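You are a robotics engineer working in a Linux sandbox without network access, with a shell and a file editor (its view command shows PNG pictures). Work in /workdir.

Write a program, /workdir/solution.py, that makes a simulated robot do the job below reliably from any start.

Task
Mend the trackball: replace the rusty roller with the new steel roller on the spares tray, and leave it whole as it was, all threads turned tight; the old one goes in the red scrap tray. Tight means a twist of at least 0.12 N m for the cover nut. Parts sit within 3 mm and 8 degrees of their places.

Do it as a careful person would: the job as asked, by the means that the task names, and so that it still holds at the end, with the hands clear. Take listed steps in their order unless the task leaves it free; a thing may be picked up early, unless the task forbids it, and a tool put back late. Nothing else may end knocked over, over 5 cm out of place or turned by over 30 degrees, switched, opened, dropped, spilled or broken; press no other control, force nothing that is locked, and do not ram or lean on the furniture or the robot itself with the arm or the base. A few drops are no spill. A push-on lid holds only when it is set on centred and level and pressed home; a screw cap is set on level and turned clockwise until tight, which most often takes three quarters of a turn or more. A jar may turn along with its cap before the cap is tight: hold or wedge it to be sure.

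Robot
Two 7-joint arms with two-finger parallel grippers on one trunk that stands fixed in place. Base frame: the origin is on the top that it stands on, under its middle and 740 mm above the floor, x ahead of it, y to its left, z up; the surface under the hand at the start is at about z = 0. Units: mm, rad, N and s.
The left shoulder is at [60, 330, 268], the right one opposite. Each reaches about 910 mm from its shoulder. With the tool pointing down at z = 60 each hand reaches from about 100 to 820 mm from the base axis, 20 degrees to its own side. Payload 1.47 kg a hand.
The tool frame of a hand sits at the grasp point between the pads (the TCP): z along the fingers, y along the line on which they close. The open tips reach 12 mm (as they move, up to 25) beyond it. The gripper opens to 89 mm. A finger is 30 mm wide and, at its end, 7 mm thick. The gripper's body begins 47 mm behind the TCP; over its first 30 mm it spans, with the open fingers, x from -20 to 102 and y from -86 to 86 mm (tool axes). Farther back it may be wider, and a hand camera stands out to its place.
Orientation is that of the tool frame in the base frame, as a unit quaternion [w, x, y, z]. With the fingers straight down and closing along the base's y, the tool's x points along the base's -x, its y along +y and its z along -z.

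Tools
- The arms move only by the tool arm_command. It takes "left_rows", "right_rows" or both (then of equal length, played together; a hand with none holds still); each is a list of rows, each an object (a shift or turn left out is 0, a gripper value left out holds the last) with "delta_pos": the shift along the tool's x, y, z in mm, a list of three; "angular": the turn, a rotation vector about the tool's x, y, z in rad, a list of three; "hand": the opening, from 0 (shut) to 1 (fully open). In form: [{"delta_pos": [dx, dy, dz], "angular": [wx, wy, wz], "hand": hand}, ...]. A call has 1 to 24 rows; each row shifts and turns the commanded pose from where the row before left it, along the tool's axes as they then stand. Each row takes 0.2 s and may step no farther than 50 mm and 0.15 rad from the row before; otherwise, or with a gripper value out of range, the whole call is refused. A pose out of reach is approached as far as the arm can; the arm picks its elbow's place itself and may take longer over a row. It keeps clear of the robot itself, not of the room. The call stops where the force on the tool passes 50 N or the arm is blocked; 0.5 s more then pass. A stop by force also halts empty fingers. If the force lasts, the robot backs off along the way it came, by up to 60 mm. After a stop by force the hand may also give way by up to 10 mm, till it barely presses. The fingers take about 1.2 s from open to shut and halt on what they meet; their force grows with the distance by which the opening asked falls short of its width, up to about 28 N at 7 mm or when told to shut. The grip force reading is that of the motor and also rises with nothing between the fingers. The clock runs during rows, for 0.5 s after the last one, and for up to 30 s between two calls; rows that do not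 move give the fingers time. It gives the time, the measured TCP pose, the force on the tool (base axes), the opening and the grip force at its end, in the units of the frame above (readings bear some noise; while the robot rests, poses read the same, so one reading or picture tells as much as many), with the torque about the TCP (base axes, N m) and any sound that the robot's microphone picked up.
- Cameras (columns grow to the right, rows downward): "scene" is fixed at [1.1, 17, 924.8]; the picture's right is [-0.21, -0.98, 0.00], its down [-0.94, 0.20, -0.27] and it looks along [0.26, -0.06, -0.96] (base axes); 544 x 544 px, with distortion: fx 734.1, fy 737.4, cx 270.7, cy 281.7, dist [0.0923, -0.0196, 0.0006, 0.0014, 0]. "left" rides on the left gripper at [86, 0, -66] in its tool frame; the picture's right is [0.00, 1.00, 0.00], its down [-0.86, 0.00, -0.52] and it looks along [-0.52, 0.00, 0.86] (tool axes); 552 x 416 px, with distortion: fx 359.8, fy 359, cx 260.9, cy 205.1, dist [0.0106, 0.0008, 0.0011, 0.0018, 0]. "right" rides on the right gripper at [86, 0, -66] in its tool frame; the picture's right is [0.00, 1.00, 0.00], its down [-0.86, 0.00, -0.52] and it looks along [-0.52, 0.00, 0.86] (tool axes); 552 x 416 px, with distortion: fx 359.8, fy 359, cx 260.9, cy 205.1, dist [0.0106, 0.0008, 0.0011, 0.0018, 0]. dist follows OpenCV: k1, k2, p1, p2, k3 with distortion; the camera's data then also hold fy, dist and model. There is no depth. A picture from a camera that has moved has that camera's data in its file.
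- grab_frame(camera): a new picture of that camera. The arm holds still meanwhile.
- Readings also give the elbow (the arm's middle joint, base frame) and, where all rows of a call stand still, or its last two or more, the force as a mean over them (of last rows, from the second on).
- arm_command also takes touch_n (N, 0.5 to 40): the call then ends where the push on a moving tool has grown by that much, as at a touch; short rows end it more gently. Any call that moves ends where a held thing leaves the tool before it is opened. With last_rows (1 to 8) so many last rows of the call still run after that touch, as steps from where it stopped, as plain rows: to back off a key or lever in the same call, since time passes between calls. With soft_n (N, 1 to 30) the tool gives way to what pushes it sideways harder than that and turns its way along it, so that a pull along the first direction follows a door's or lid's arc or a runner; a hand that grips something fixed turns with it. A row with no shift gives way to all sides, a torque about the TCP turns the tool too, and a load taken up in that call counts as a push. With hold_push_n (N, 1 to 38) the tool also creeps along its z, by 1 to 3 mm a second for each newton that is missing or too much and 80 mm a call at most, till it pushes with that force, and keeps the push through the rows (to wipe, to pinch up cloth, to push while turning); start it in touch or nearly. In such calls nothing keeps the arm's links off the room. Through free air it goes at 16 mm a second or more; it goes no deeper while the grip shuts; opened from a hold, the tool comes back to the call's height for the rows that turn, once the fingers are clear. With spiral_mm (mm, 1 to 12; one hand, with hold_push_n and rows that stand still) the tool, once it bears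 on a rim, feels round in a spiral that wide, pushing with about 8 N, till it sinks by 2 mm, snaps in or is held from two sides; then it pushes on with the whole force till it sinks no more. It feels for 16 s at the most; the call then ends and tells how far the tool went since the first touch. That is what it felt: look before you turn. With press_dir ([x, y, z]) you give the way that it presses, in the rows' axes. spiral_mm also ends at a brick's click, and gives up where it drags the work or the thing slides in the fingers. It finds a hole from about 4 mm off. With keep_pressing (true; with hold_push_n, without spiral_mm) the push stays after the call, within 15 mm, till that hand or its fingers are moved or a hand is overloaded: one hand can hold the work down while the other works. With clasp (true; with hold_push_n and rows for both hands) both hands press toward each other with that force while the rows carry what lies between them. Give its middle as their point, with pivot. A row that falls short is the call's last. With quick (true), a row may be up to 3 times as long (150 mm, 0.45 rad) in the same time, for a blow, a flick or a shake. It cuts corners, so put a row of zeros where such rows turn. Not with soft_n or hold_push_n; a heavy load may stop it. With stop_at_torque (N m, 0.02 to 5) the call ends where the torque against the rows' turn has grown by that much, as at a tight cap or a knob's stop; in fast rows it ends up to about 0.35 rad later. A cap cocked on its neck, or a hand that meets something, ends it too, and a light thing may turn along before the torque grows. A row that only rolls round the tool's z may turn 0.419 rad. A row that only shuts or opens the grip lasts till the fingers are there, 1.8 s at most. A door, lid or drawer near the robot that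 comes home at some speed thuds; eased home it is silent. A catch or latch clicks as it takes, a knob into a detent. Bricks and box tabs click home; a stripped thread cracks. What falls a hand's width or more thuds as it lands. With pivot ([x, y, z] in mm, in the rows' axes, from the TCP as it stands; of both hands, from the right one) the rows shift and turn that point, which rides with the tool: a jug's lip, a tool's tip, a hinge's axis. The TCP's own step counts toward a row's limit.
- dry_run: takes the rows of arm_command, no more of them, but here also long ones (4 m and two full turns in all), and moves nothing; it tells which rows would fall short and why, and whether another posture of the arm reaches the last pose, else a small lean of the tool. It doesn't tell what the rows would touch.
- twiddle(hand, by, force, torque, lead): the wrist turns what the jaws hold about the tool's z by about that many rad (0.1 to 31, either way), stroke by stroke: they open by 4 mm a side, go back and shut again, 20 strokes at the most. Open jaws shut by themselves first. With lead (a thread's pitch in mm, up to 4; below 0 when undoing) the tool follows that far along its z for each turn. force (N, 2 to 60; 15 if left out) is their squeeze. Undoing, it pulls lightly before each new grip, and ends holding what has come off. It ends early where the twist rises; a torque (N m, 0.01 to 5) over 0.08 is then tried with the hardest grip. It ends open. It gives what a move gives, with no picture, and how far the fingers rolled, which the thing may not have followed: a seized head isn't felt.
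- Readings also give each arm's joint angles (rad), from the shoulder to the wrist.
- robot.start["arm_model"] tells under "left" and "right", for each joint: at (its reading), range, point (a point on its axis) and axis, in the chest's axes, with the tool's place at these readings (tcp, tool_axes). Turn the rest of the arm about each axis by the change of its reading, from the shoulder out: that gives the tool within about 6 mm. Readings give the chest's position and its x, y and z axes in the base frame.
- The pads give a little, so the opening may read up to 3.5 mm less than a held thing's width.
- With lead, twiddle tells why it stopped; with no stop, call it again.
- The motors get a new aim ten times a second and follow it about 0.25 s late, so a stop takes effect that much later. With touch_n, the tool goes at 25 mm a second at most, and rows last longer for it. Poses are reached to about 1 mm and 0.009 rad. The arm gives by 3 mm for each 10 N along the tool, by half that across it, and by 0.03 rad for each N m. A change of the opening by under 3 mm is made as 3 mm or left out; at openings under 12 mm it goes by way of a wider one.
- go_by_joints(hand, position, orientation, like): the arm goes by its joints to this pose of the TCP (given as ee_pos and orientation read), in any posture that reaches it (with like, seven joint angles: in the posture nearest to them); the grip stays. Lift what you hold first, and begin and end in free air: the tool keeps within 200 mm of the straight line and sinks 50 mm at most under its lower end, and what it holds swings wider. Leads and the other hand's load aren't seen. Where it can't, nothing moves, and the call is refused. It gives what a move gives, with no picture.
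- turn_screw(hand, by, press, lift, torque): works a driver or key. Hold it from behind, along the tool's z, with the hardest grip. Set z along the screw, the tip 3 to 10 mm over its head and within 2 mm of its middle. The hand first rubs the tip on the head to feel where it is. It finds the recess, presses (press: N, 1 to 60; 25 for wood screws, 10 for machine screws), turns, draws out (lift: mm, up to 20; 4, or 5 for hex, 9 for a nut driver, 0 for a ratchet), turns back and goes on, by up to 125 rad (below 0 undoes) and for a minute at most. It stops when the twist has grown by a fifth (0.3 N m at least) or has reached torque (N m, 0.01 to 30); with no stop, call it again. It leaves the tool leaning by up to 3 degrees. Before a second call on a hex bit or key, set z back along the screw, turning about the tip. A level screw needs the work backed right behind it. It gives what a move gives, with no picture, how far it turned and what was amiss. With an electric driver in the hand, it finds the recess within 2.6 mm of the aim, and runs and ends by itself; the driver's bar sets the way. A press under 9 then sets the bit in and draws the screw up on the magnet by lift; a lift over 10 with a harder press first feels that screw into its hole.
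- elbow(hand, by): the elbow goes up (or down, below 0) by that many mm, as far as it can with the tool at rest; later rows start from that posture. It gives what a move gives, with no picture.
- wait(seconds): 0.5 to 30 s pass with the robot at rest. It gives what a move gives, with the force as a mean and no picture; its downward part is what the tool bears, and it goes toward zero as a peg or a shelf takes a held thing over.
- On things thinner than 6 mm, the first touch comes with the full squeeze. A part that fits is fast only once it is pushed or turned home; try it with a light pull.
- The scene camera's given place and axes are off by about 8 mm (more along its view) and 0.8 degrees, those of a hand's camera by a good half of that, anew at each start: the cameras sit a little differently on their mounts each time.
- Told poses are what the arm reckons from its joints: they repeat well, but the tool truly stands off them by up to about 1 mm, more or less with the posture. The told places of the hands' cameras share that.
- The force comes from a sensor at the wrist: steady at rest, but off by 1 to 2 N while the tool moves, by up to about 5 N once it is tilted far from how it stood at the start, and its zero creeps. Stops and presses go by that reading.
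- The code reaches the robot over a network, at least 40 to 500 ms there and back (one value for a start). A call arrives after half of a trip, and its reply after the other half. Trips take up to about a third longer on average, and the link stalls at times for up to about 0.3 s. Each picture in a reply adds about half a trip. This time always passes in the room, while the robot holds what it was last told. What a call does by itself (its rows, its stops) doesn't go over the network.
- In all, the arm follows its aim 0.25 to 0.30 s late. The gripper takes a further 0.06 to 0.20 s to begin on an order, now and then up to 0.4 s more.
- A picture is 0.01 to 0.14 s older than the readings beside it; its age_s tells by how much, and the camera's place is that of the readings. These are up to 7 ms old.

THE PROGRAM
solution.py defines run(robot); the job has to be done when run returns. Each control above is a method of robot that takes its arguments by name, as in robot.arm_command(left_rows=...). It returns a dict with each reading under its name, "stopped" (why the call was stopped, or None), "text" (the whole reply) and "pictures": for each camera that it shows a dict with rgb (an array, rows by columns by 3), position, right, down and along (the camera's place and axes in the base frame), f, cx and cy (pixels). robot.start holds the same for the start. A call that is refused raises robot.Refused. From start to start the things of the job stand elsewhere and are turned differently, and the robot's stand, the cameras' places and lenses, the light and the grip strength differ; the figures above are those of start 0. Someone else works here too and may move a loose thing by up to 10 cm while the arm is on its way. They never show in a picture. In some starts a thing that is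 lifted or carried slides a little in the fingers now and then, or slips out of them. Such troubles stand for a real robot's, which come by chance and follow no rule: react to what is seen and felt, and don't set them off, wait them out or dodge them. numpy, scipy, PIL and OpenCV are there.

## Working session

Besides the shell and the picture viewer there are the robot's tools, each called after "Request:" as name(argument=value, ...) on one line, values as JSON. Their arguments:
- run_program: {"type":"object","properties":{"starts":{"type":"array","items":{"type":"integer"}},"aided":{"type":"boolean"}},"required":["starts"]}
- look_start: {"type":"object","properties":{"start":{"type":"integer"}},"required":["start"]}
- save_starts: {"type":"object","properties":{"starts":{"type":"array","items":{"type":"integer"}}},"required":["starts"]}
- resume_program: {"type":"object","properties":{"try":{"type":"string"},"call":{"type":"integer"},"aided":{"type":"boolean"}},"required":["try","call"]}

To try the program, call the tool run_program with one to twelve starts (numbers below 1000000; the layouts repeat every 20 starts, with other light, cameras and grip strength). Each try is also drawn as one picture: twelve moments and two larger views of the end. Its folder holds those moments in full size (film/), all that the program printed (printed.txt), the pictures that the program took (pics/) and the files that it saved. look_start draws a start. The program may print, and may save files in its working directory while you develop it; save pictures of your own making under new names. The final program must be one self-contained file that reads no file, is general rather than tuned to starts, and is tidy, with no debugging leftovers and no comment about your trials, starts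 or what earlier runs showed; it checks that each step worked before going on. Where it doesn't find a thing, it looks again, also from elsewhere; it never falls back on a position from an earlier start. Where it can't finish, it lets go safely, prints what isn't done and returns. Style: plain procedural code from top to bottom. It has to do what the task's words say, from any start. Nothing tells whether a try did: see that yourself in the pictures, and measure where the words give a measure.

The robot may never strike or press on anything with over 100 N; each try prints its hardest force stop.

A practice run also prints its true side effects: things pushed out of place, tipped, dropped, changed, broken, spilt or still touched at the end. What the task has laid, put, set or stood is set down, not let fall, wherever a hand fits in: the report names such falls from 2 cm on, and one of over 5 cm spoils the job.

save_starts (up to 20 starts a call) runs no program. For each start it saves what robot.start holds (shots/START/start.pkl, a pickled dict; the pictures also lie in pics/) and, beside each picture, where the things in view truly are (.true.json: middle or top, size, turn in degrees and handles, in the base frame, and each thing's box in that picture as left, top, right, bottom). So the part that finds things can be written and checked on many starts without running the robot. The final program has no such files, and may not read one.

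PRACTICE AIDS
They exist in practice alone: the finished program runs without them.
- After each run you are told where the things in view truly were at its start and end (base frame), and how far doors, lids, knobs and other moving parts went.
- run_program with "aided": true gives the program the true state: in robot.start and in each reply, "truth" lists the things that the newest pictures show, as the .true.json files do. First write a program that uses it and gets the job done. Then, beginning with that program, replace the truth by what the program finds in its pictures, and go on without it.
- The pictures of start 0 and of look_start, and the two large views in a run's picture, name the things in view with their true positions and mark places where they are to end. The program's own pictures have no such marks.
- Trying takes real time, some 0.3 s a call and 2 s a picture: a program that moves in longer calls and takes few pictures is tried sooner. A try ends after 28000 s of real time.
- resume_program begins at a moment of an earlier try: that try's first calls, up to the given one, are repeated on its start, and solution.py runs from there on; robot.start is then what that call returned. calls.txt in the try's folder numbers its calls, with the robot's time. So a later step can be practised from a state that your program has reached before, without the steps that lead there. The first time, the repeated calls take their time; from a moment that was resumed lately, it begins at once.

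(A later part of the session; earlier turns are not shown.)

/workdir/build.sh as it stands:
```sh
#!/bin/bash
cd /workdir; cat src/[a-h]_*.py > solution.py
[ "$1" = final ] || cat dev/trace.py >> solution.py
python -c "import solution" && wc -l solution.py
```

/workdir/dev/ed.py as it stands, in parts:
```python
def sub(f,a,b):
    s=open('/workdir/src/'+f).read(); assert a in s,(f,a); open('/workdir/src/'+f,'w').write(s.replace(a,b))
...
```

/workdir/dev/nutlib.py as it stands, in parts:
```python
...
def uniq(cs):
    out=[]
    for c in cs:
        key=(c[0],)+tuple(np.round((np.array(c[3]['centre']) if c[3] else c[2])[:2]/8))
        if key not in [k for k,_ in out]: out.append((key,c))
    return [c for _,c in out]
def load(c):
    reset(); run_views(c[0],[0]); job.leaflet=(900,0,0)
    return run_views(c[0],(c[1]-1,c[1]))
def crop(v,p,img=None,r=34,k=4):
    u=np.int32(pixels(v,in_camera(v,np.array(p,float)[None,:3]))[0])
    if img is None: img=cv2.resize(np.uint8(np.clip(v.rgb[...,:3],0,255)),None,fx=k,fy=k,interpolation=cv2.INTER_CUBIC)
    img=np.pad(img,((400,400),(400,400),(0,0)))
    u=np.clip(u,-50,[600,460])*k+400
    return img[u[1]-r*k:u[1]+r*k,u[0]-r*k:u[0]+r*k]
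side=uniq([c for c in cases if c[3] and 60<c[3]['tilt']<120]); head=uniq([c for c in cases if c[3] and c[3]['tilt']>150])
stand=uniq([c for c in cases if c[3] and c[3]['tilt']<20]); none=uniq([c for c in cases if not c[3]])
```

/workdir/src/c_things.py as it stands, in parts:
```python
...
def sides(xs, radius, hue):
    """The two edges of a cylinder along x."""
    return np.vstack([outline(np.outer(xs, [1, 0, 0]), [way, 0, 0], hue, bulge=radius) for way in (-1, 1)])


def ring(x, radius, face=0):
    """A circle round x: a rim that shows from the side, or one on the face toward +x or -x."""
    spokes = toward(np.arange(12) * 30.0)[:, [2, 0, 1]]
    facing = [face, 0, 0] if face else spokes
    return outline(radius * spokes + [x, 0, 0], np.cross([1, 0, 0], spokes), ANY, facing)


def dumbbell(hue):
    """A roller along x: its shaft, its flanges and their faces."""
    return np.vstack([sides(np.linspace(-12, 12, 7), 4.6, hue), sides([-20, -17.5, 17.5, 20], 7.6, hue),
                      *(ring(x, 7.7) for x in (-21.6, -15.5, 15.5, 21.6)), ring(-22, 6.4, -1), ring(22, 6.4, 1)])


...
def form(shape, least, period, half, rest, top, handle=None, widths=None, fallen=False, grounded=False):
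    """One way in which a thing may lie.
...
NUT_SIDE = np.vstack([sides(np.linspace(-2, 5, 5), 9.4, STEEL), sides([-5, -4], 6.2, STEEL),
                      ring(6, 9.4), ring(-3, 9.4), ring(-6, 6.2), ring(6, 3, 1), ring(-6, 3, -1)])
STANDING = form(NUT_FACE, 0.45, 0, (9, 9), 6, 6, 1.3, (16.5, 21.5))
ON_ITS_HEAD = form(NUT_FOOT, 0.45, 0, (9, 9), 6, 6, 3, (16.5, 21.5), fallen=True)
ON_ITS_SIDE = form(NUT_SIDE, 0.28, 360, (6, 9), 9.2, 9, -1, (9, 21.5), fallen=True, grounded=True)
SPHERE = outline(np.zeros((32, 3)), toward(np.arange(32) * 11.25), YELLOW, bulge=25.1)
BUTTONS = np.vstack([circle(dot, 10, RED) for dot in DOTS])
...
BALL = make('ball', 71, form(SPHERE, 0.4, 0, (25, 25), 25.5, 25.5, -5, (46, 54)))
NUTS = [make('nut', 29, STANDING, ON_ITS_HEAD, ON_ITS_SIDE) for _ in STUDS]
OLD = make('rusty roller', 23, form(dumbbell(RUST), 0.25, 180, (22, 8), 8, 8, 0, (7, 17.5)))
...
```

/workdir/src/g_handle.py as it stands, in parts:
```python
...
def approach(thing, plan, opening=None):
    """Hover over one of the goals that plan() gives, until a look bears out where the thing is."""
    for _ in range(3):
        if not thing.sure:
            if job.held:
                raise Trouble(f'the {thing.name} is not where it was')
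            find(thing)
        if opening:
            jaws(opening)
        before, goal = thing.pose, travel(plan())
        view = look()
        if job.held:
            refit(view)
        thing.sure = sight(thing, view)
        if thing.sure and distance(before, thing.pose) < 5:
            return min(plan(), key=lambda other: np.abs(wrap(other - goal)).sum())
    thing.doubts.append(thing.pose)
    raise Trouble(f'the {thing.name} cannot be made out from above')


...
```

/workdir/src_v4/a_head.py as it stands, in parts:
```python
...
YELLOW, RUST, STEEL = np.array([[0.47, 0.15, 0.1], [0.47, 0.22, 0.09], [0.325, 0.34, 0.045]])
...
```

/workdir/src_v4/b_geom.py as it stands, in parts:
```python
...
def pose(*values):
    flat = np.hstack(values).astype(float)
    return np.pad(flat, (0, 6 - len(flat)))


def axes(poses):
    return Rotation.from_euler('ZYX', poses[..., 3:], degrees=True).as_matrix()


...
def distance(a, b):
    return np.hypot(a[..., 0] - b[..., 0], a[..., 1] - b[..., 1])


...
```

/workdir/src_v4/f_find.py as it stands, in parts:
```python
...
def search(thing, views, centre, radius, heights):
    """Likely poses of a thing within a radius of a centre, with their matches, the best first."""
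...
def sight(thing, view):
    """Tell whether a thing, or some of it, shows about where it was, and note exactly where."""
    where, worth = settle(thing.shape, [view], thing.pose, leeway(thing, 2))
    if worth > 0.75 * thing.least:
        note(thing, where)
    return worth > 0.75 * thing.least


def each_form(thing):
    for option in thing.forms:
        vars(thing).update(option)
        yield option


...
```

View /workdir/dev/nuts_hard.png

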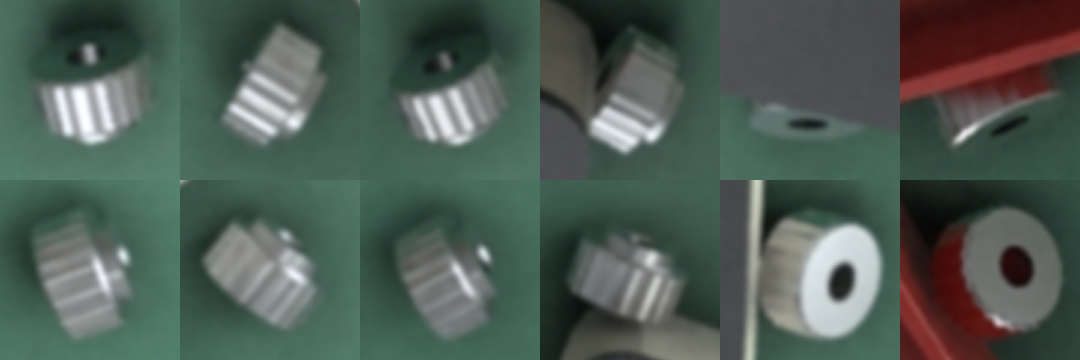

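```bash
cd /workdir; nproc; cat > /tmp/x.py <<'E'
exec(open('/workdir/dev/nutlib.py').read())
from multiprocessing import Pool
cv2.setNumThreads(1)
lean=uniq([c for c in cases if c[3] and (20<=c[3]['tilt']<=60 or 120<=c[3]['tilt']<=150)])
def rot(shape,p):
    R=axes(pose(0,0,0,0,p)); s=shape.copy(); s[:,:9]=(shape[:,:9].reshape(-1,3)@R.T).reshape(-1,9); return s
GREY=np.array([0.325,0.34,0.07])
def hue(s,h): s=s.copy(); s[:,9:12]=h; return s
band=sides(np.linspace(-2,5,5),9.4,STEEL); boss=sides([-5,-4],6.2,STEEL)
VAR={'now':NUT_SIDE,
 'noholes':np.vstack([band,boss,ring(6,9.4),ring(-3,9.4),ring(-6,6.2)]),
 'grey':np.vstack([hue(band,GREY),hue(boss,GREY),ring(6,9.4),ring(-3,9.4),ring(-6,6.2),ring(6,3,1),ring(-6,3,-1)]),
 'greyrings':np.vstack([hue(band,GREY),hue(boss,GREY),hue(ring(6,9.4),GREY),hue(ring(-3,9.4),GREY),hue(ring(-6,6.2),GREY)]),
 'dense':np.vstack([hue(band,GREY),hue(boss,GREY),ring(6,9.4),ring(6,9.4),ring(-3,9.4),ring(-6,6.2),ring(6,3,1)]),
 'lean':np.vstack([rot(NUT_SIDE,-42),rot(ring(6,9.2,1),-42)]),
}
def one(c):
    V=load(c); nut=NUTS[0]; out=[]
    for k,s in VAR.items():
        vars(nut).update(ON_ITS_SIDE); nut.shape=s; nut.doubts=[]
        r=search(nut,V,pose(c[2]),25,np.array([9.2]))
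        if not r: out.append((0,0,0)); continue
        p,w=r[0]
        e=distance(p,np.array(c[3]['centre'],float)) if c[3] else 0
        out.append((w,e,p[3]))
    return out
with Pool(8) as P:
    R={n:np.array(P.map(one,cs)) for n,cs in (('side',side),('none',none),('lean',lean),('stand',stand[:30]))}
np.set_printoptions(precision=2,suppress=True,linewidth=200)
for i,k in enumerate(VAR):
    s=R['side'][:,i]; n=R['none'][:,i,0]
    print(k,'side',np.percentile(s[:,0],[0,5,10,25,50]),'err>2:',(s[:,1]>2).sum(),'none',np.percentile(n,[50,90,95,98,100]),'stand max %.2f'%R['stand'][:,i,0].max(),'lean',R['lean'][:,i,:2].ravel())
pickle.dump(R,open('/tmp/R.pkl','wb'))
E
time python /tmp/x.py
```

```text
2
Still running in the background as job /tmp/bash_jobs.1000/3d4534d4a069 (pid 10193).
```

```bash
cat /tmp/bash_jobs.1000/3d4534d4a069/stdout /tmp/bash_jobs.1000/3d4534d4a069/stderr
```

```text
2
now side [0.18 0.29 0.3  0.33 0.36] err>2: 4 none [0.15 0.22 0.25 0.29 0.34] stand max 0.29 lean [0.21 4.41 0.19 0.55]
noholes side [0.18 0.32 0.32 0.35 0.36] err>2: 11 none [0.1  0.24 0.26 0.27 0.29] stand max 0.32 lean [ 0.15 14.88  0.19  1.96]
grey side [0.17 0.28 0.3  0.33 0.36] err>2: 4 none [0.14 0.22 0.25 0.29 0.34] stand max 0.29 lean [ 0.16 19.68  0.19  0.59]
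greyrings side [0.17 0.3  0.32 0.34 0.36] err>2: 7 none [0.1  0.24 0.26 0.28 0.31] stand max 0.33 lean [ 0.14 14.87  0.18  2.62]
dense side [0.24 0.32 0.33 0.35 0.37] err>2: 3 none [0.16 0.24 0.26 0.28 0.3 ] stand max 0.25 lean [0.22 4.43 0.22 3.89]
lean side [0.12 0.16 0.17 0.19 0.21] err>2: 40 none [0.16 0.25 0.35 0.41 0.46] stand max 0.46 lean [0.43 0.69 0.4  0.61]

real	15m43.585s
user	30m39.029s
sys	0m9.409s
```

```bash
cd /workdir; cat > /tmp/v.py <<'E'
exec(open('/workdir/dev/nutlib.py').read())
R=pickle.load(open('/tmp/R.pkl','rb'))
w=R['none'][:,5,0]; rows=[]
for i in np.argsort(-w)[:8]:
    c=none[i]; V=load(c); print(c[0],c[1],c[2],round(w[i],2))
    rows.append(np.vstack([crop(v,c[2],r=60,k=1) for v in V]))
cv2.imwrite('/workdir/dev/nuts_false.png',np.hstack(rows)[...,::-1])
E
python /tmp/v.py
```

```text
034_start10 28 [ 230.4 -159.7    6. ] 0.46
034_start4 54 [445.1  46.7   6. ] 0.44
031_start13 58 [316.  -95.3   6. ] 0.43
034_start10 19 [ 219.7 -149.5    6. ] 0.4
034_start12 31 [328.1 -85.1   6. ] 0.39
034_start3 57 [330.   60.6   6. ] 0.38
034_start12 26 [ 290.  -119.9    6. ] 0.35
034_start0 24 [ 369.4 -110.3    6. ] 0.35
```

View /workdir/dev/nuts_false.png

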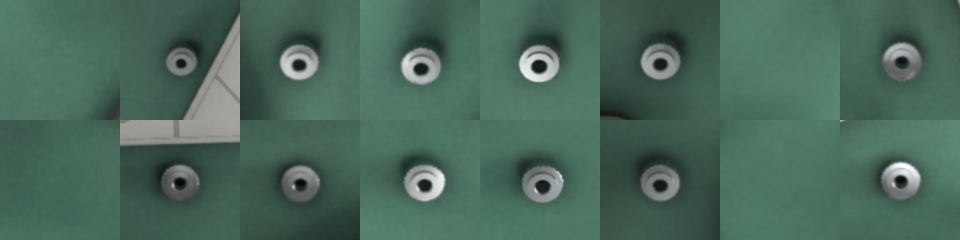

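```bash
cd /workdir; cat > /tmp/e.py <<'E'
exec(open('/workdir/dev/ed.py').read())
c='c_things.py'
sub(c,'''def dumbbell(hue):''','''def pitched(shape, degrees):
    vectors = shape[:, :9].reshape(-1, 3) @ axes(pose(0, 0, 0, 0, degrees)).T
    return np.float32(np.hstack([vectors.reshape(-1, 9), shape[:, 9:]]))


def dumbbell(hue):''')
sub(c,"""                      ring(6, 9.4), ring(-3, 9.4), ring(-6, 6.2), ring(6, 3, 1), ring(-6, 3, -1)])
""","""                      ring(6, 9.4), ring(5.9, 9.4), ring(-3, 9.4), ring(-6, 6.2), ring(6, 3, 1)])
NUT_ASLANT = pitched(np.vstack([NUT_SIDE, ring(6, 9.2, 1)]), -42)
""")
sub(c,"SPHERE = ","LEANING = form(NUT_ASLANT, 0.35, 360, (8, 9), 9.2, 9, -1, (9, 21.5), fallen=True, grounded=True)\nSPHERE = ")
sub(c,"STANDING, ON_ITS_HEAD, ON_ITS_SIDE)","STANDING, ON_ITS_HEAD, ON_ITS_SIDE, LEANING)")
sub('g_handle.py',"thing.sure = sight(thing, view)\n","thing.sure = sight(thing, view) or thing.fallen\n")
E
python /tmp/e.py; ./build.sh; cat > /tmp/x.py <<'E'
exec(open('/workdir/dev/nutlib.py').read())
from multiprocessing import Pool
cv2.setNumThreads(1)
lean=uniq([c for c in cases if c[3] and (20<=c[3]['tilt']<=60 or 120<=c[3]['tilt']<=150)])
def one(c):
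    V=load(c); nut=NUTS[0]; nut.doubts=[]; out=[]
    for o in each_form(nut):
        r=search(nut,V,pose(c[2]),25,nut.rest+np.arange(0,46,5)[:1 if nut.grounded else None])
        out.append(r[0][1] if r else 0)
    return out
np.set_printoptions(precision=2,suppress=True,linewidth=200)
least=np.array([f['least'] for f in NUTS[0].forms])
with Pool(2) as P:
    for n,cs in (('lean',lean),('side',side[::3]),('head',head),('stand',stand[::3])):
        R=np.array(P.map(one,cs)); k=np.where((R>least).any(1),(R*(R>least)).argmax(1),4)
        print(n,np.bincount(k,minlength=5),'min',R.min(0),'max',R.max(0),flush=True)
E
time python /tmp/x.py
```

```text
1382 solution.py
lean [0 0 0 2 0] min [0.22 0.19 0.21 0.38] max [0.23 0.2  0.22 0.44]
side [ 0  0 21  0  1] min [0.18 0.19 0.26 0.16] max [0.37 0.3  0.5  0.34]
head [ 0 22  0  0  0] min [0.45 0.46 0.17 0.26] max [0.68 0.79 0.3  0.45]
stand [29  0  0  0  0] min [0.72 0.61 0.18 0.39] max [0.79 0.69 0.27 0.45]
real	2m59.255s
user	5m25.377s
sys	0m1.833s
```

```bash
cd /workdir; ./build.sh final; cp -r src src_v5; grep -n -i -E "open\(|imwrite|truth|pickle|debug|trial|start [0-9]|import " solution.py; awk 'length>120{print FILENAME": "FNR": "length}' solution.py; python -m pyflakes solution.py 2>&1 | head; python - <<'E'
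import ast,re
s=open('/workdir/solution.py').read(); t=ast.parse(s)
names=[n.name for n in t.body if isinstance(n,(ast.FunctionDef,ast.ClassDef))]+[x.id for n in t.body if isinstance(n,ast.Assign) for g in n.targets for x in ast.walk(g) if isinstance(x,ast.Name)]
print('unused:',[n for n in names if len(re.findall(r'\b'+n+r'\b',s))<2])
E
grep -n "#" solution.py | cut -c1-130
```

```text
1292 solution.py
7:from types import SimpleNamespace
9:import cv2
10:import numpy as np
11:from scipy.optimize import least_squares
12:from scipy.spatial.transform import Rotation
python3.13: No module named pyflakes
unused: []
14:FLIP = np.array([1.0, -1.0, -1.0])  # hand axes <-> tool axes
15:TIP = 24.4  # from the TCP to the shut fingertips
18:MIDDLE = np.array([270.0, -70.0])  # well clear of the mast and of both arms' feet
19:CELL = 2  # of the chart of the mat
26:TIGHT = 0.12  # N m
27:SHAFT = 12  # a smaller gap means that the jaws are between a roller's flanges
31:# Hues as (red share, blue share, tolerance).
51:# ---------------------------------------------------------------- poses
110:# ---------------------------------------------------------------- the things
111:# A shape is a table of outline points: place, tangent, facing, hue within, and bulge. A point
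112:# with a bulge stands for the silhouette of a round body of that radius. It is in sight when its
113:# facing is turned to the camera.
229:# ---------------------------------------------------------------- moving
405:# ---------------------------------------------------------------- seeing
508:# ---------------------------------------------------------------- finding
684:# ---------------------------------------------------------------- handling
955:# ---------------------------------------------------------------- the nuts
1100:# ---------------------------------------------------------------- the job
```

Request:
run_program(starts=[100,101,102,103,104,105,106,107,108,109])

```text
start 100: the program ran to its end; ended at 1018 s after 672 calls; force stops 0; side effects: none; picture: runs/035_start100/film.png
truly, at the start (base frame, mm): trackball case middle [248.0, -97.0, 22.0], turned -106.0 degrees; steel roller middle [100.0, -177.0, 8.0], turned 139.0 degrees; ball middle [248.0, -97.0, 41.0], turned -106.0 degrees; trackball cover middle [248.0, -97.0, 46.0], turned -106.0 degrees; cover nut middle [266.0, -32.0, 44.0], turned -106.0 degrees; cover nut middle [230.0, -163.0, 44.0], turned -106.0 degrees; red scrap tray top [323.0, 87.0, 4.0], turned 86.0 degrees; leaflet middle [506.0, -133.0, 133.0], turned -84.0 degrees; scrap tray middle [323.0, 87.0, 12.0], turned -94.0 degrees; spares tray middle [224.0, -320.0, 8.0], turned -84.0 degrees
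truly, at the end (base frame, mm): trackball case middle [248.0, -101.0, 22.0], turned -106.0 degrees; ball middle [248.0, -101.0, 41.0], turned -106.0 degrees; trackball cover middle [248.0, -101.0, 46.0], turned -106.0 degrees; cover nut middle [266.0, -36.0, 44.0], turned -52.0 degrees; cover nut middle [229.0, -166.0, 44.0], turned 136.0 degrees; rusty roller middle [324.0, 87.0, 12.0], turned -94.0 degrees; red scrap tray top [323.0, 87.0, 4.0], turned 86.0 degrees; scrap tray middle [323.0, 87.0, 12.0], turned -94.0 degrees; leaflet middle [506.0, -133.0, 133.0], turned -84.0 degrees; spares tray middle [224.0, -320.0, 8.0], turned -84.0 degrees
fit_new_roller: the steel roller does not lie as it should
fit_new_roller: the grip on the steel roller missed
The trackball is mended.

start 101: the program ran to its end; ended at 928 s after 614 calls; force stops 0; side effects: none; picture: runs/035_start101/film.png
truly, at the start (base frame, mm): trackball case middle [218.0, -97.0, 22.0], turned -98.0 degrees; steel roller middle [391.0, -211.0, 8.0], turned -105.0 degrees; ball middle [218.0, -97.0, 41.0], turned -98.0 degrees; trackball cover middle [218.0, -97.0, 46.0], turned -98.0 degrees; cover nut middle [228.0, -30.0, 44.0], turned -98.0 degrees; cover nut middle [208.0, -164.0, 44.0], turned -98.0 degrees; red scrap tray top [388.0, 94.0, 4.0], turned 88.0 degrees; leaflet middle [560.0, -81.0, 133.0], turned -90.0 degrees; spares tray middle [260.0, -380.0, 8.0], turned -73.0 degrees; scrap tray middle [388.0, 94.0, 12.0], turned -92.0 degrees
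truly, at the end (base frame, mm): trackball case middle [218.0, -99.0, 22.0], turned -99.0 degrees; ball middle [218.0, -99.0, 41.0], turned -98.0 degrees; trackball cover middle [218.0, -99.0, 46.0], turned -99.0 degrees; cover nut middle [229.0, -32.0, 44.0], turned 19.0 degrees; cover nut middle [208.0, -166.0, 44.0], turned -84.0 degrees; rusty roller middle [388.0, 94.0, 12.0], turned -92.0 degrees; red scrap tray top [388.0, 94.0, 4.0], turned 88.0 degrees; scrap tray middle [388.0, 94.0, 12.0], turned -92.0 degrees; leaflet middle [560.0, -81.0, 133.0], turned -90.0 degrees; spares tray middle [260.0, -380.0, 8.0], turned -73.0 degrees
The trackball is mended.

start 102: the program ran to its end; ended at 1135 s after 644 calls; force stops 0; side effects: none; picture: runs/035_start102/film.png
truly, at the start (base frame, mm): trackball case middle [278.0, -134.0, 22.0], turned -40.0 degrees; steel roller middle [356.0, -302.0, 8.0], turned 65.0 degrees; ball middle [278.0, -134.0, 41.0], turned -40.0 degrees; trackball cover middle [278.0, -134.0, 46.0], turned -40.0 degrees; cover nut middle [226.0, -90.0, 44.0], turned -40.0 degrees; cover nut middle [329.0, -177.0, 44.0], turned -40.0 degrees; red scrap tray top [363.0, 119.0, 4.0], turned 74.0 degrees; leaflet middle [556.0, -125.0, 133.0], turned -95.0 degrees; spares tray middle [241.0, -371.0, 8.0], turned -103.0 degrees; scrap tray middle [363.0, 119.0, 12.0], turned -106.0 degrees
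truly, at the end (base frame, mm): trackball case middle [277.0, -135.0, 22.0], turned -40.0 degrees; ball middle [277.0, -135.0, 41.0], turned -40.0 degrees; trackball cover middle [277.0, -135.0, 46.0], turned -40.0 degrees; cover nut middle [224.0, -91.0, 44.0], turned 101.0 degrees; cover nut middle [329.0, -178.0, 44.0], turned 78.0 degrees; rusty roller middle [363.0, 123.0, 12.0], turned -75.0 degrees; red scrap tray top [363.0, 119.0, 4.0], turned 74.0 degrees; scrap tray middle [363.0, 119.0, 12.0], turned -106.0 degrees; spares tray middle [241.0, -371.0, 8.0], turned -103.0 degrees; leaflet middle [556.0, -125.0, 133.0], turned -95.0 degrees
put_nut_on: the grip on the nut missed
The trackball is mended.

start 103: the program ran to its end; ended at 1101 s after 622 calls; force stops 0; side effects: none; picture: runs/035_start103/film.png
truly, at the start (base frame, mm): trackball case middle [285.0, -74.0, 22.0], turned -78.0 degrees; steel roller middle [116.0, -243.0, 8.0], turned -18.0 degrees; ball middle [285.0, -74.0, 41.0], turned -78.0 degrees; trackball cover middle [285.0, -74.0, 46.0], turned -78.0 degrees; cover nut middle [271.0, -7.0, 44.0], turned -78.0 degrees; cover nut middle [299.0, -141.0, 44.0], turned -78.0 degrees; red scrap tray top [312.0, 167.0, 4.0], turned 86.0 degrees; leaflet middle [514.0, -33.0, 133.0], turned -91.0 degrees; scrap tray middle [312.0, 167.0, 12.0], turned -94.0 degrees; spares tray middle [253.0, -307.0, 8.0], turned -70.0 degrees
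truly, at the end (base frame, mm): trackball case middle [283.0, -77.0, 22.0], turned -79.0 degrees; ball middle [283.0, -77.0, 41.0], turned -79.0 degrees; trackball cover middle [283.0, -76.0, 46.0], turned -79.0 degrees; cover nut middle [270.0, -10.0, 44.0], turned 137.0 degrees; cover nut middle [297.0, -143.0, 44.0], turned 130.0 degrees; rusty roller middle [312.0, 167.0, 12.0], turned 116.0 degrees; red scrap tray top [312.0, 167.0, 4.0], turned 86.0 degrees; scrap tray middle [312.0, 167.0, 12.0], turned -94.0 degrees; leaflet middle [514.0, -33.0, 133.0], turned -91.0 degrees; spares tray middle [253.0, -307.0, 8.0], turned -70.0 degrees
The trackball is mended.

start 104: the program ran to its end; ended at 1018 s after 581 calls; force stops 0; side effects: none; picture: runs/035_start104/film.png
truly, at the start (base frame, mm): trackball case middle [171.0, -20.0, 22.0], turned -89.0 degrees; steel roller middle [306.0, 24.0, 8.0], turned -8.0 degrees; ball middle [171.0, -20.0, 41.0], turned -89.0 degrees; trackball cover middle [171.0, -20.0, 46.0], turned -89.0 degrees; cover nut middle [170.0, 48.0, 44.0], turned -89.0 degrees; cover nut middle [172.0, -88.0, 44.0], turned -89.0 degrees; red scrap tray top [347.0, 129.0, 4.0], turned 120.0 degrees; leaflet middle [553.0, -59.0, 133.0], turned -94.0 degrees; spares tray middle [239.0, -323.0, 8.0], turned -91.0 degrees; scrap tray middle [347.0, 129.0, 12.0], turned -60.0 degrees
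truly, at the end (base frame, mm): trackball case middle [170.0, -21.0, 22.0], turned -89.0 degrees; steel roller middle [193.0, -20.0, 22.0], turned 91.0 degrees; ball middle [170.0, -21.0, 41.0], turned -88.0 degrees; trackball cover middle [170.0, -20.0, 46.0], turned -89.0 degrees; cover nut middle [169.0, 47.0, 44.0], turned 139.0 degrees; cover nut middle [171.0, -89.0, 44.0], turned 22.0 degrees; rusty roller middle [346.0, 132.0, 12.0], turned 120.0 degrees; red scrap tray top [347.0, 129.0, 4.0], turned 120.0 degrees; scrap tray middle [347.0, 129.0, 12.0], turned -60.0 degrees; leaflet middle [553.0, -59.0, 133.0], turned -94.0 degrees
The trackball is mended.

start 105: the program ran to its end; ended at 894 s after 600 calls; force stops 0; side effects: none; picture: runs/035_start105/film.png
truly, at the start (base frame, mm): trackball case middle [314.0, -99.0, 22.0], turned -124.0 degrees; steel roller middle [342.0, -307.0, 15.0], turned 39.0 degrees; ball middle [314.0, -99.0, 41.0], turned -124.0 degrees; trackball cover middle [314.0, -99.0, 46.0], turned -124.0 degrees; cover nut middle [352.0, -43.0, 44.0], turned -124.0 degrees; cover nut middle [275.0, -155.0, 44.0], turned -124.0 degrees; red scrap tray top [373.0, 94.0, 4.0], turned 73.0 degrees; leaflet middle [559.0, -95.0, 133.0], turned -91.0 degrees; scrap tray middle [373.0, 94.0, 12.0], turned -107.0 degrees; spares tray middle [272.0, -339.0, 8.0], turned -93.0 degrees
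truly, at the end (base frame, mm): trackball case middle [313.0, -101.0, 22.0], turned -124.0 degrees; ball middle [313.0, -101.0, 41.0], turned -122.0 degrees; trackball cover middle [314.0, -100.0, 46.0], turned -125.0 degrees; cover nut middle [352.0, -45.0, 44.0], turned -40.0 degrees; cover nut middle [274.0, -157.0, 44.0], turned 77.0 degrees; rusty roller middle [373.0, 95.0, 12.0], turned 104.0 degrees; red scrap tray top [373.0, 94.0, 4.0], turned 73.0 degrees; scrap tray middle [373.0, 94.0, 12.0], turned -107.0 degrees; leaflet middle [559.0, -95.0, 133.0], turned -91.0 degrees; spares tray middle [272.0, -339.0, 8.0], turned -93.0 degrees
The trackball is mended.

start 106: the program ran to its end; ended at 1018 s after 669 calls; force stops 0; side effects: none; picture: runs/035_start106/film.png
truly, at the start (base frame, mm): trackball case middle [161.0, -51.0, 22.0], turned -65.0 degrees; steel roller middle [356.0, -107.0, 8.0], turned 156.0 degrees; ball middle [161.0, -51.0, 41.0], turned -65.0 degrees; trackball cover middle [161.0, -51.0, 46.0], turned -65.0 degrees; cover nut middle [133.0, 11.0, 44.0], turned -65.0 degrees; cover nut middle [190.0, -113.0, 44.0], turned -65.0 degrees; red scrap tray top [380.0, 104.0, 4.0], turned 94.0 degrees; leaflet middle [558.0, -105.0, 133.0], turned -95.0 degrees; scrap tray middle [380.0, 104.0, 12.0], turned -86.0 degrees; spares tray middle [292.0, -363.0, 8.0], turned -60.0 degrees
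truly, at the end (base frame, mm): trackball case middle [161.0, -52.0, 22.0], turned -66.0 degrees; ball middle [161.0, -52.0, 41.0], turned -66.0 degrees; trackball cover middle [161.0, -52.0, 46.0], turned -66.0 degrees; cover nut middle [133.0, 9.0, 44.0], turned 39.0 degrees; cover nut middle [189.0, -114.0, 44.0], turned 153.0 degrees; rusty roller middle [380.0, 108.0, 12.0], turned 94.0 degrees; red scrap tray top [380.0, 104.0, 4.0], turned 94.0 degrees; scrap tray middle [380.0, 104.0, 12.0], turned -86.0 degrees; spares tray middle [292.0, -363.0, 8.0], turned -60.0 degrees; leaflet middle [558.0, -105.0, 133.0], turned -95.0 degrees
The trackball is mended.

start 107: the program ran to its end; ended at 1510 s after 863 calls; force stops 0; side effects: none; picture: runs/035_start107/film.png
truly, at the start (base frame, mm): trackball case middle [188.0, -103.0, 22.0], turned -63.0 degrees; steel roller middle [346.0, -201.0, 8.0], turned 122.0 degrees; ball middle [188.0, -103.0, 41.0], turned -63.0 degrees; trackball cover middle [188.0, -103.0, 46.0], turned -63.0 degrees; cover nut middle [157.0, -43.0, 44.0], turned -63.0 degrees; cover nut middle [219.0, -163.0, 44.0], turned -63.0 degrees; red scrap tray top [313.0, 107.0, 4.0], turned 90.0 degrees; leaflet middle [488.0, -85.0, 133.0], turned -89.0 degrees; spares tray middle [228.0, -353.0, 8.0], turned -101.0 degrees; scrap tray middle [313.0, 107.0, 12.0], turned -90.0 degrees
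truly, at the end (base frame, mm): trackball case middle [185.0, -104.0, 22.0], turned -63.0 degrees; ball middle [185.0, -104.0, 41.0], turned -63.0 degrees; trackball cover middle [185.0, -104.0, 46.0], turned -63.0 degrees; cover nut middle [154.0, -43.0, 44.0], turned 30.0 degrees; cover nut middle [216.0, -164.0, 44.0], turned -160.0 degrees; rusty roller middle [313.0, 109.0, 12.0], turned 121.0 degrees; red scrap tray top [313.0, 107.0, 4.0], turned 90.0 degrees; scrap tray middle [313.0, 107.0, 12.0], turned -90.0 degrees; leaflet middle [488.0, -85.0, 133.0], turned -89.0 degrees; spares tray middle [228.0, -353.0, 8.0], turned -101.0 degrees
put_cover_on: the grip on the cover missed
put_cover_on: the cover is nowhere to be seen
put_cover_on: there is no way for the arm to get there
The trackball is mended.

start 108: the program ran to its end; ended at 1407 s after 782 calls; force stops 0; side effects: none; picture: runs/035_start108/film.png
truly, at the start (base frame, mm): trackball case middle [155.0, -106.0, 22.0], turned -77.0 degrees; steel roller middle [366.0, -159.0, 8.0], turned -35.0 degrees; ball middle [155.0, -106.0, 41.0], turned -77.0 degrees; trackball cover middle [155.0, -106.0, 46.0], turned -77.0 degrees; cover nut middle [139.0, -40.0, 44.0], turned -77.0 degrees; cover nut middle [170.0, -172.0, 44.0], turned -77.0 degrees; leaflet middle [539.0, -145.0, 133.0], turned -92.0 degrees; scrap tray middle [368.0, 79.0, 12.0], turned -97.0 degrees; spares tray middle [270.0, -369.0, 8.0], turned -82.0 degrees
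truly, at the end (base frame, mm): trackball case middle [156.0, -106.0, 22.0], turned -77.0 degrees; ball middle [156.0, -106.0, 41.0], turned -78.0 degrees; trackball cover middle [157.0, -106.0, 46.0], turned -77.0 degrees; cover nut middle [141.0, -40.0, 44.0], turned -10.0 degrees; cover nut middle [171.0, -173.0, 44.0], turned -95.0 degrees; scrap tray middle [368.0, 79.0, 12.0], turned -97.0 degrees; spares tray middle [270.0, -369.0, 8.0], turned -82.0 degrees; leaflet middle [539.0, -145.0, 133.0], turned -92.0 degrees
put_cover_on: the arm was stopped on its way
put_nut_on: the arm was stopped on its way
The trackball is mended.

start 109: the program ran to its end; ended at 972 s after 611 calls; force stops 0; side effects: none; picture: runs/035_start109/film.png
truly, at the start (base frame, mm): trackball case middle [168.0, -48.0, 22.0], turned -112.0 degrees; steel roller middle [304.0, -277.0, 17.0], turned -157.0 degrees; ball middle [168.0, -48.0, 41.0], turned -112.0 degrees; trackball cover middle [168.0, -48.0, 46.0], turned -112.0 degrees; cover nut middle [194.0, 15.0, 44.0], turned -112.0 degrees; cover nut middle [143.0, -111.0, 44.0], turned -112.0 degrees; red scrap tray top [354.0, 62.0, 4.0], turned 72.0 degrees; scrap tray middle [354.0, 62.0, 12.0], turned -108.0 degrees; leaflet middle [564.0, -106.0, 133.0], turned -92.0 degrees; spares tray middle [258.0, -312.0, 8.0], turned -75.0 degrees
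truly, at the end (base frame, mm): trackball case middle [168.0, -48.0, 22.0], turned -112.0 degrees; ball middle [168.0, -48.0, 41.0], turned -110.0 degrees; trackball cover middle [168.0, -48.0, 46.0], turned -112.0 degrees; cover nut middle [194.0, 15.0, 44.0], turned 130.0 degrees; cover nut middle [143.0, -112.0, 44.0], turned 96.0 degrees; rusty roller middle [354.0, 63.0, 12.0], turned 103.0 degrees; red scrap tray top [354.0, 62.0, 4.0], turned 72.0 degrees; scrap tray middle [354.0, 62.0, 12.0], turned -108.0 degrees; spares tray middle [258.0, -312.0, 8.0], turned -75.0 degrees; leaflet middle [564.0, -106.0, 133.0], turned -92.0 degrees
The trackball is mended.
```

View /workdir/runs/035_start108/film.png

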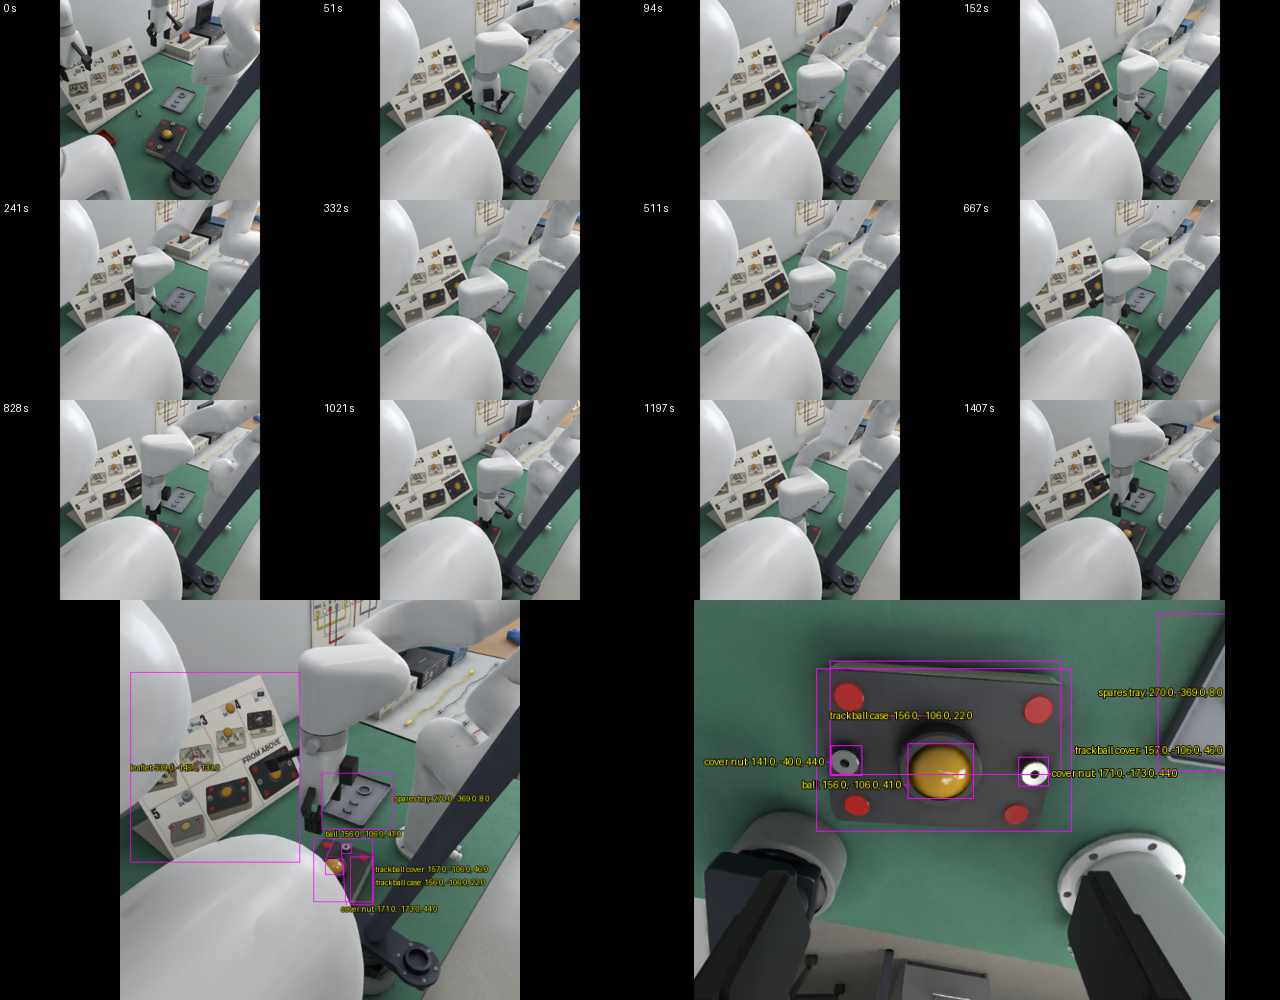

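View /workdir/runs/035_start107/film.png

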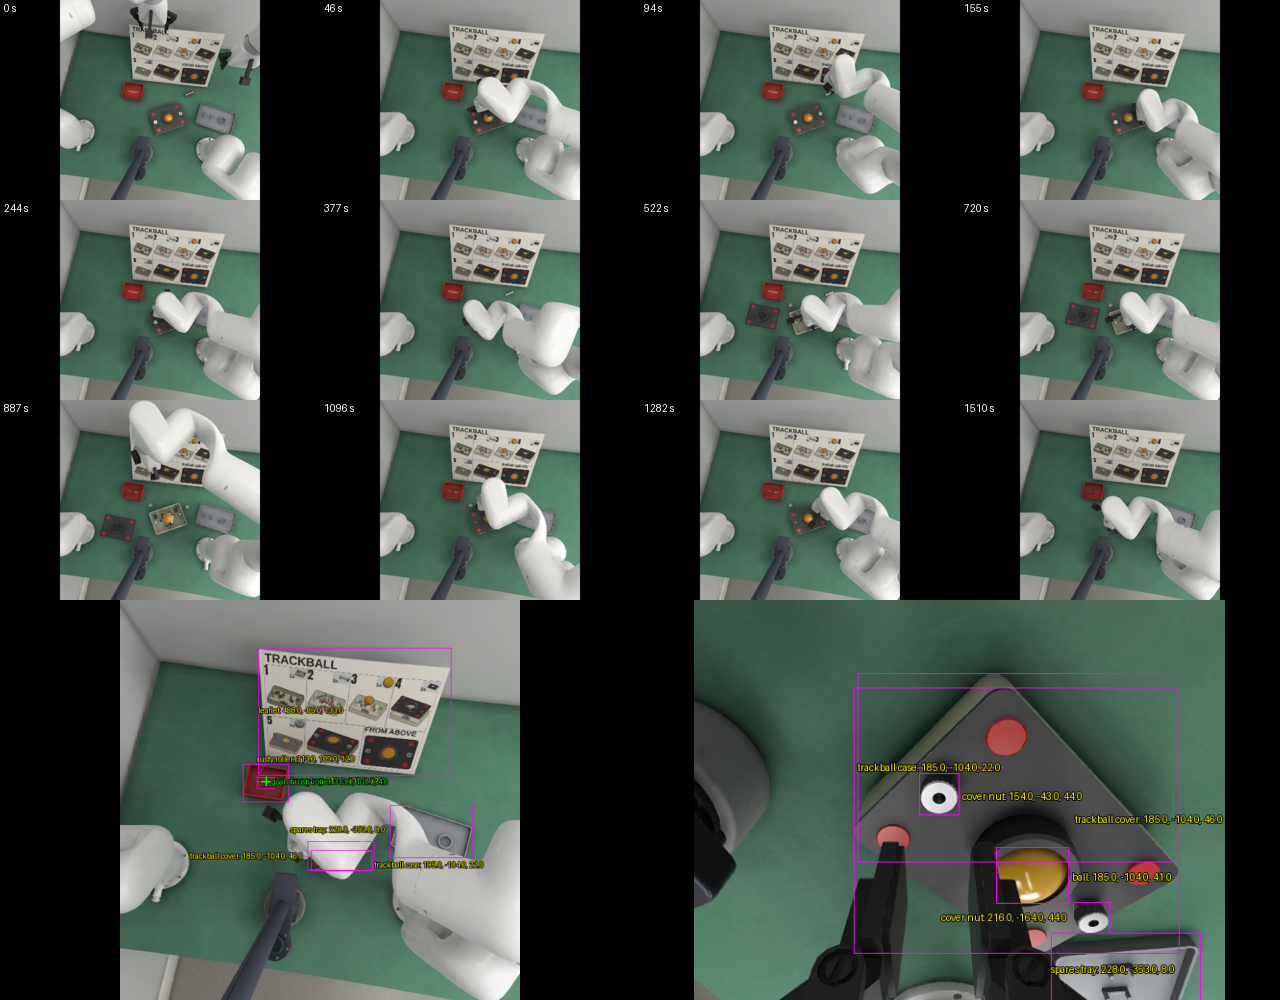

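```bash
cd /workdir/runs; ls 035_start108 035_start108/film; ls 035_start108/pics | wc -l; ls 035_start108/pics | head -5; ls 035_start107/pics | wc -l; cat 035_start108/printed.txt | head; md5sum ../solution.py
```

```text
035_start108:
calls.txt
film
film.png
pics
printed.txt
solution.py

035_start108/film:
00_0s.png
01_51s.png
02_94s.png
03_152s.png
04_241s.png
05_332s.png
06_511s.png
07_667s.png
08_828s.png
09_1021s.png
10_1197s.png
11_1407s.png
162
000_left.json
000_left.png
000_right.json
000_right.png
000_scene.json
170
put_cover_on: the arm was stopped on its way
put_nut_on: the arm was stopped on its way
The trackball is mended.
b15c30711734cfda3fd9136cedecead6  ../solution.py
```

```bash
cd /workdir; cat > dev/sheet.py <<'E'
import sys,glob,cv2,numpy as np
d,a,b,out=sys.argv[1],int(sys.argv[2]),int(sys.argv[3]),sys.argv[4]
F=sorted(glob.glob(f'runs/{d}/pics/*_right.png'))[a:b]
T=[]
for f in F:
    im=cv2.resize(cv2.imread(f),(230,173),interpolation=cv2.INTER_AREA)
    cv2.putText(im,f.split('/')[-1][:3],(2,14),0,0.5,(0,255,255),1); T.append(im)
T+=[T[0]*0]*(-len(T)%6)
cv2.imwrite(out,np.vstack([np.hstack(T[i:i+6]) for i in range(0,len(T),6)]))
E
python dev/sheet.py 035_start108 30 72 dev/s108.png; python dev/sheet.py 035_start107 46 76 dev/s107.png; grep -n grab runs/035_start107/calls.txt | awk '{printf "%d:%s@%s ", NR, $1, $2}' | sed 's/[0-9]*:[0-9]*:/&/g' | cut -c600-1800
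```

```text
39:384:384@725.3 40:387:387@730.4 41:392:392@739.2 42:395:395@744.3 43:399:399@755.2 44:412:412@776.5 45:415:415@780.8 46:419:419@787.4 47:422:422@791.0 48:425:425@794.6 49:458:458@823.8 50:463:463@834.4 51:467:467@842.0 52:470:470@847.1 53:473:473@850.4 54:476:476@854.3 55:479:479@858.2 56:482:482@864.4 57:534:534@906.6 58:537:537@912.9 59:542:542@920.5 60:545:545@925.2 61:551:551@934.4 62:554:554@939.0 63:558:558@945.5 64:561:561@949.1 65:564:564@952.7 66:572:572@967.2 67:580:580@978.4 68:584:584@987.9 69:587:587@993.0 70:591:591@1003.4 71:608:608@1035.8 72:611:611@1041.0 73:615:615@1049.6 74:623:623@1068.6 75:632:632@1086.1 76:635:635@1091.4 77:641:641@1101.8 78:649:649@1121.0 79:663:663@1147.4 80:741:741@1296.8 81:748:748@1310.6 82:762:762@1337.0 
```

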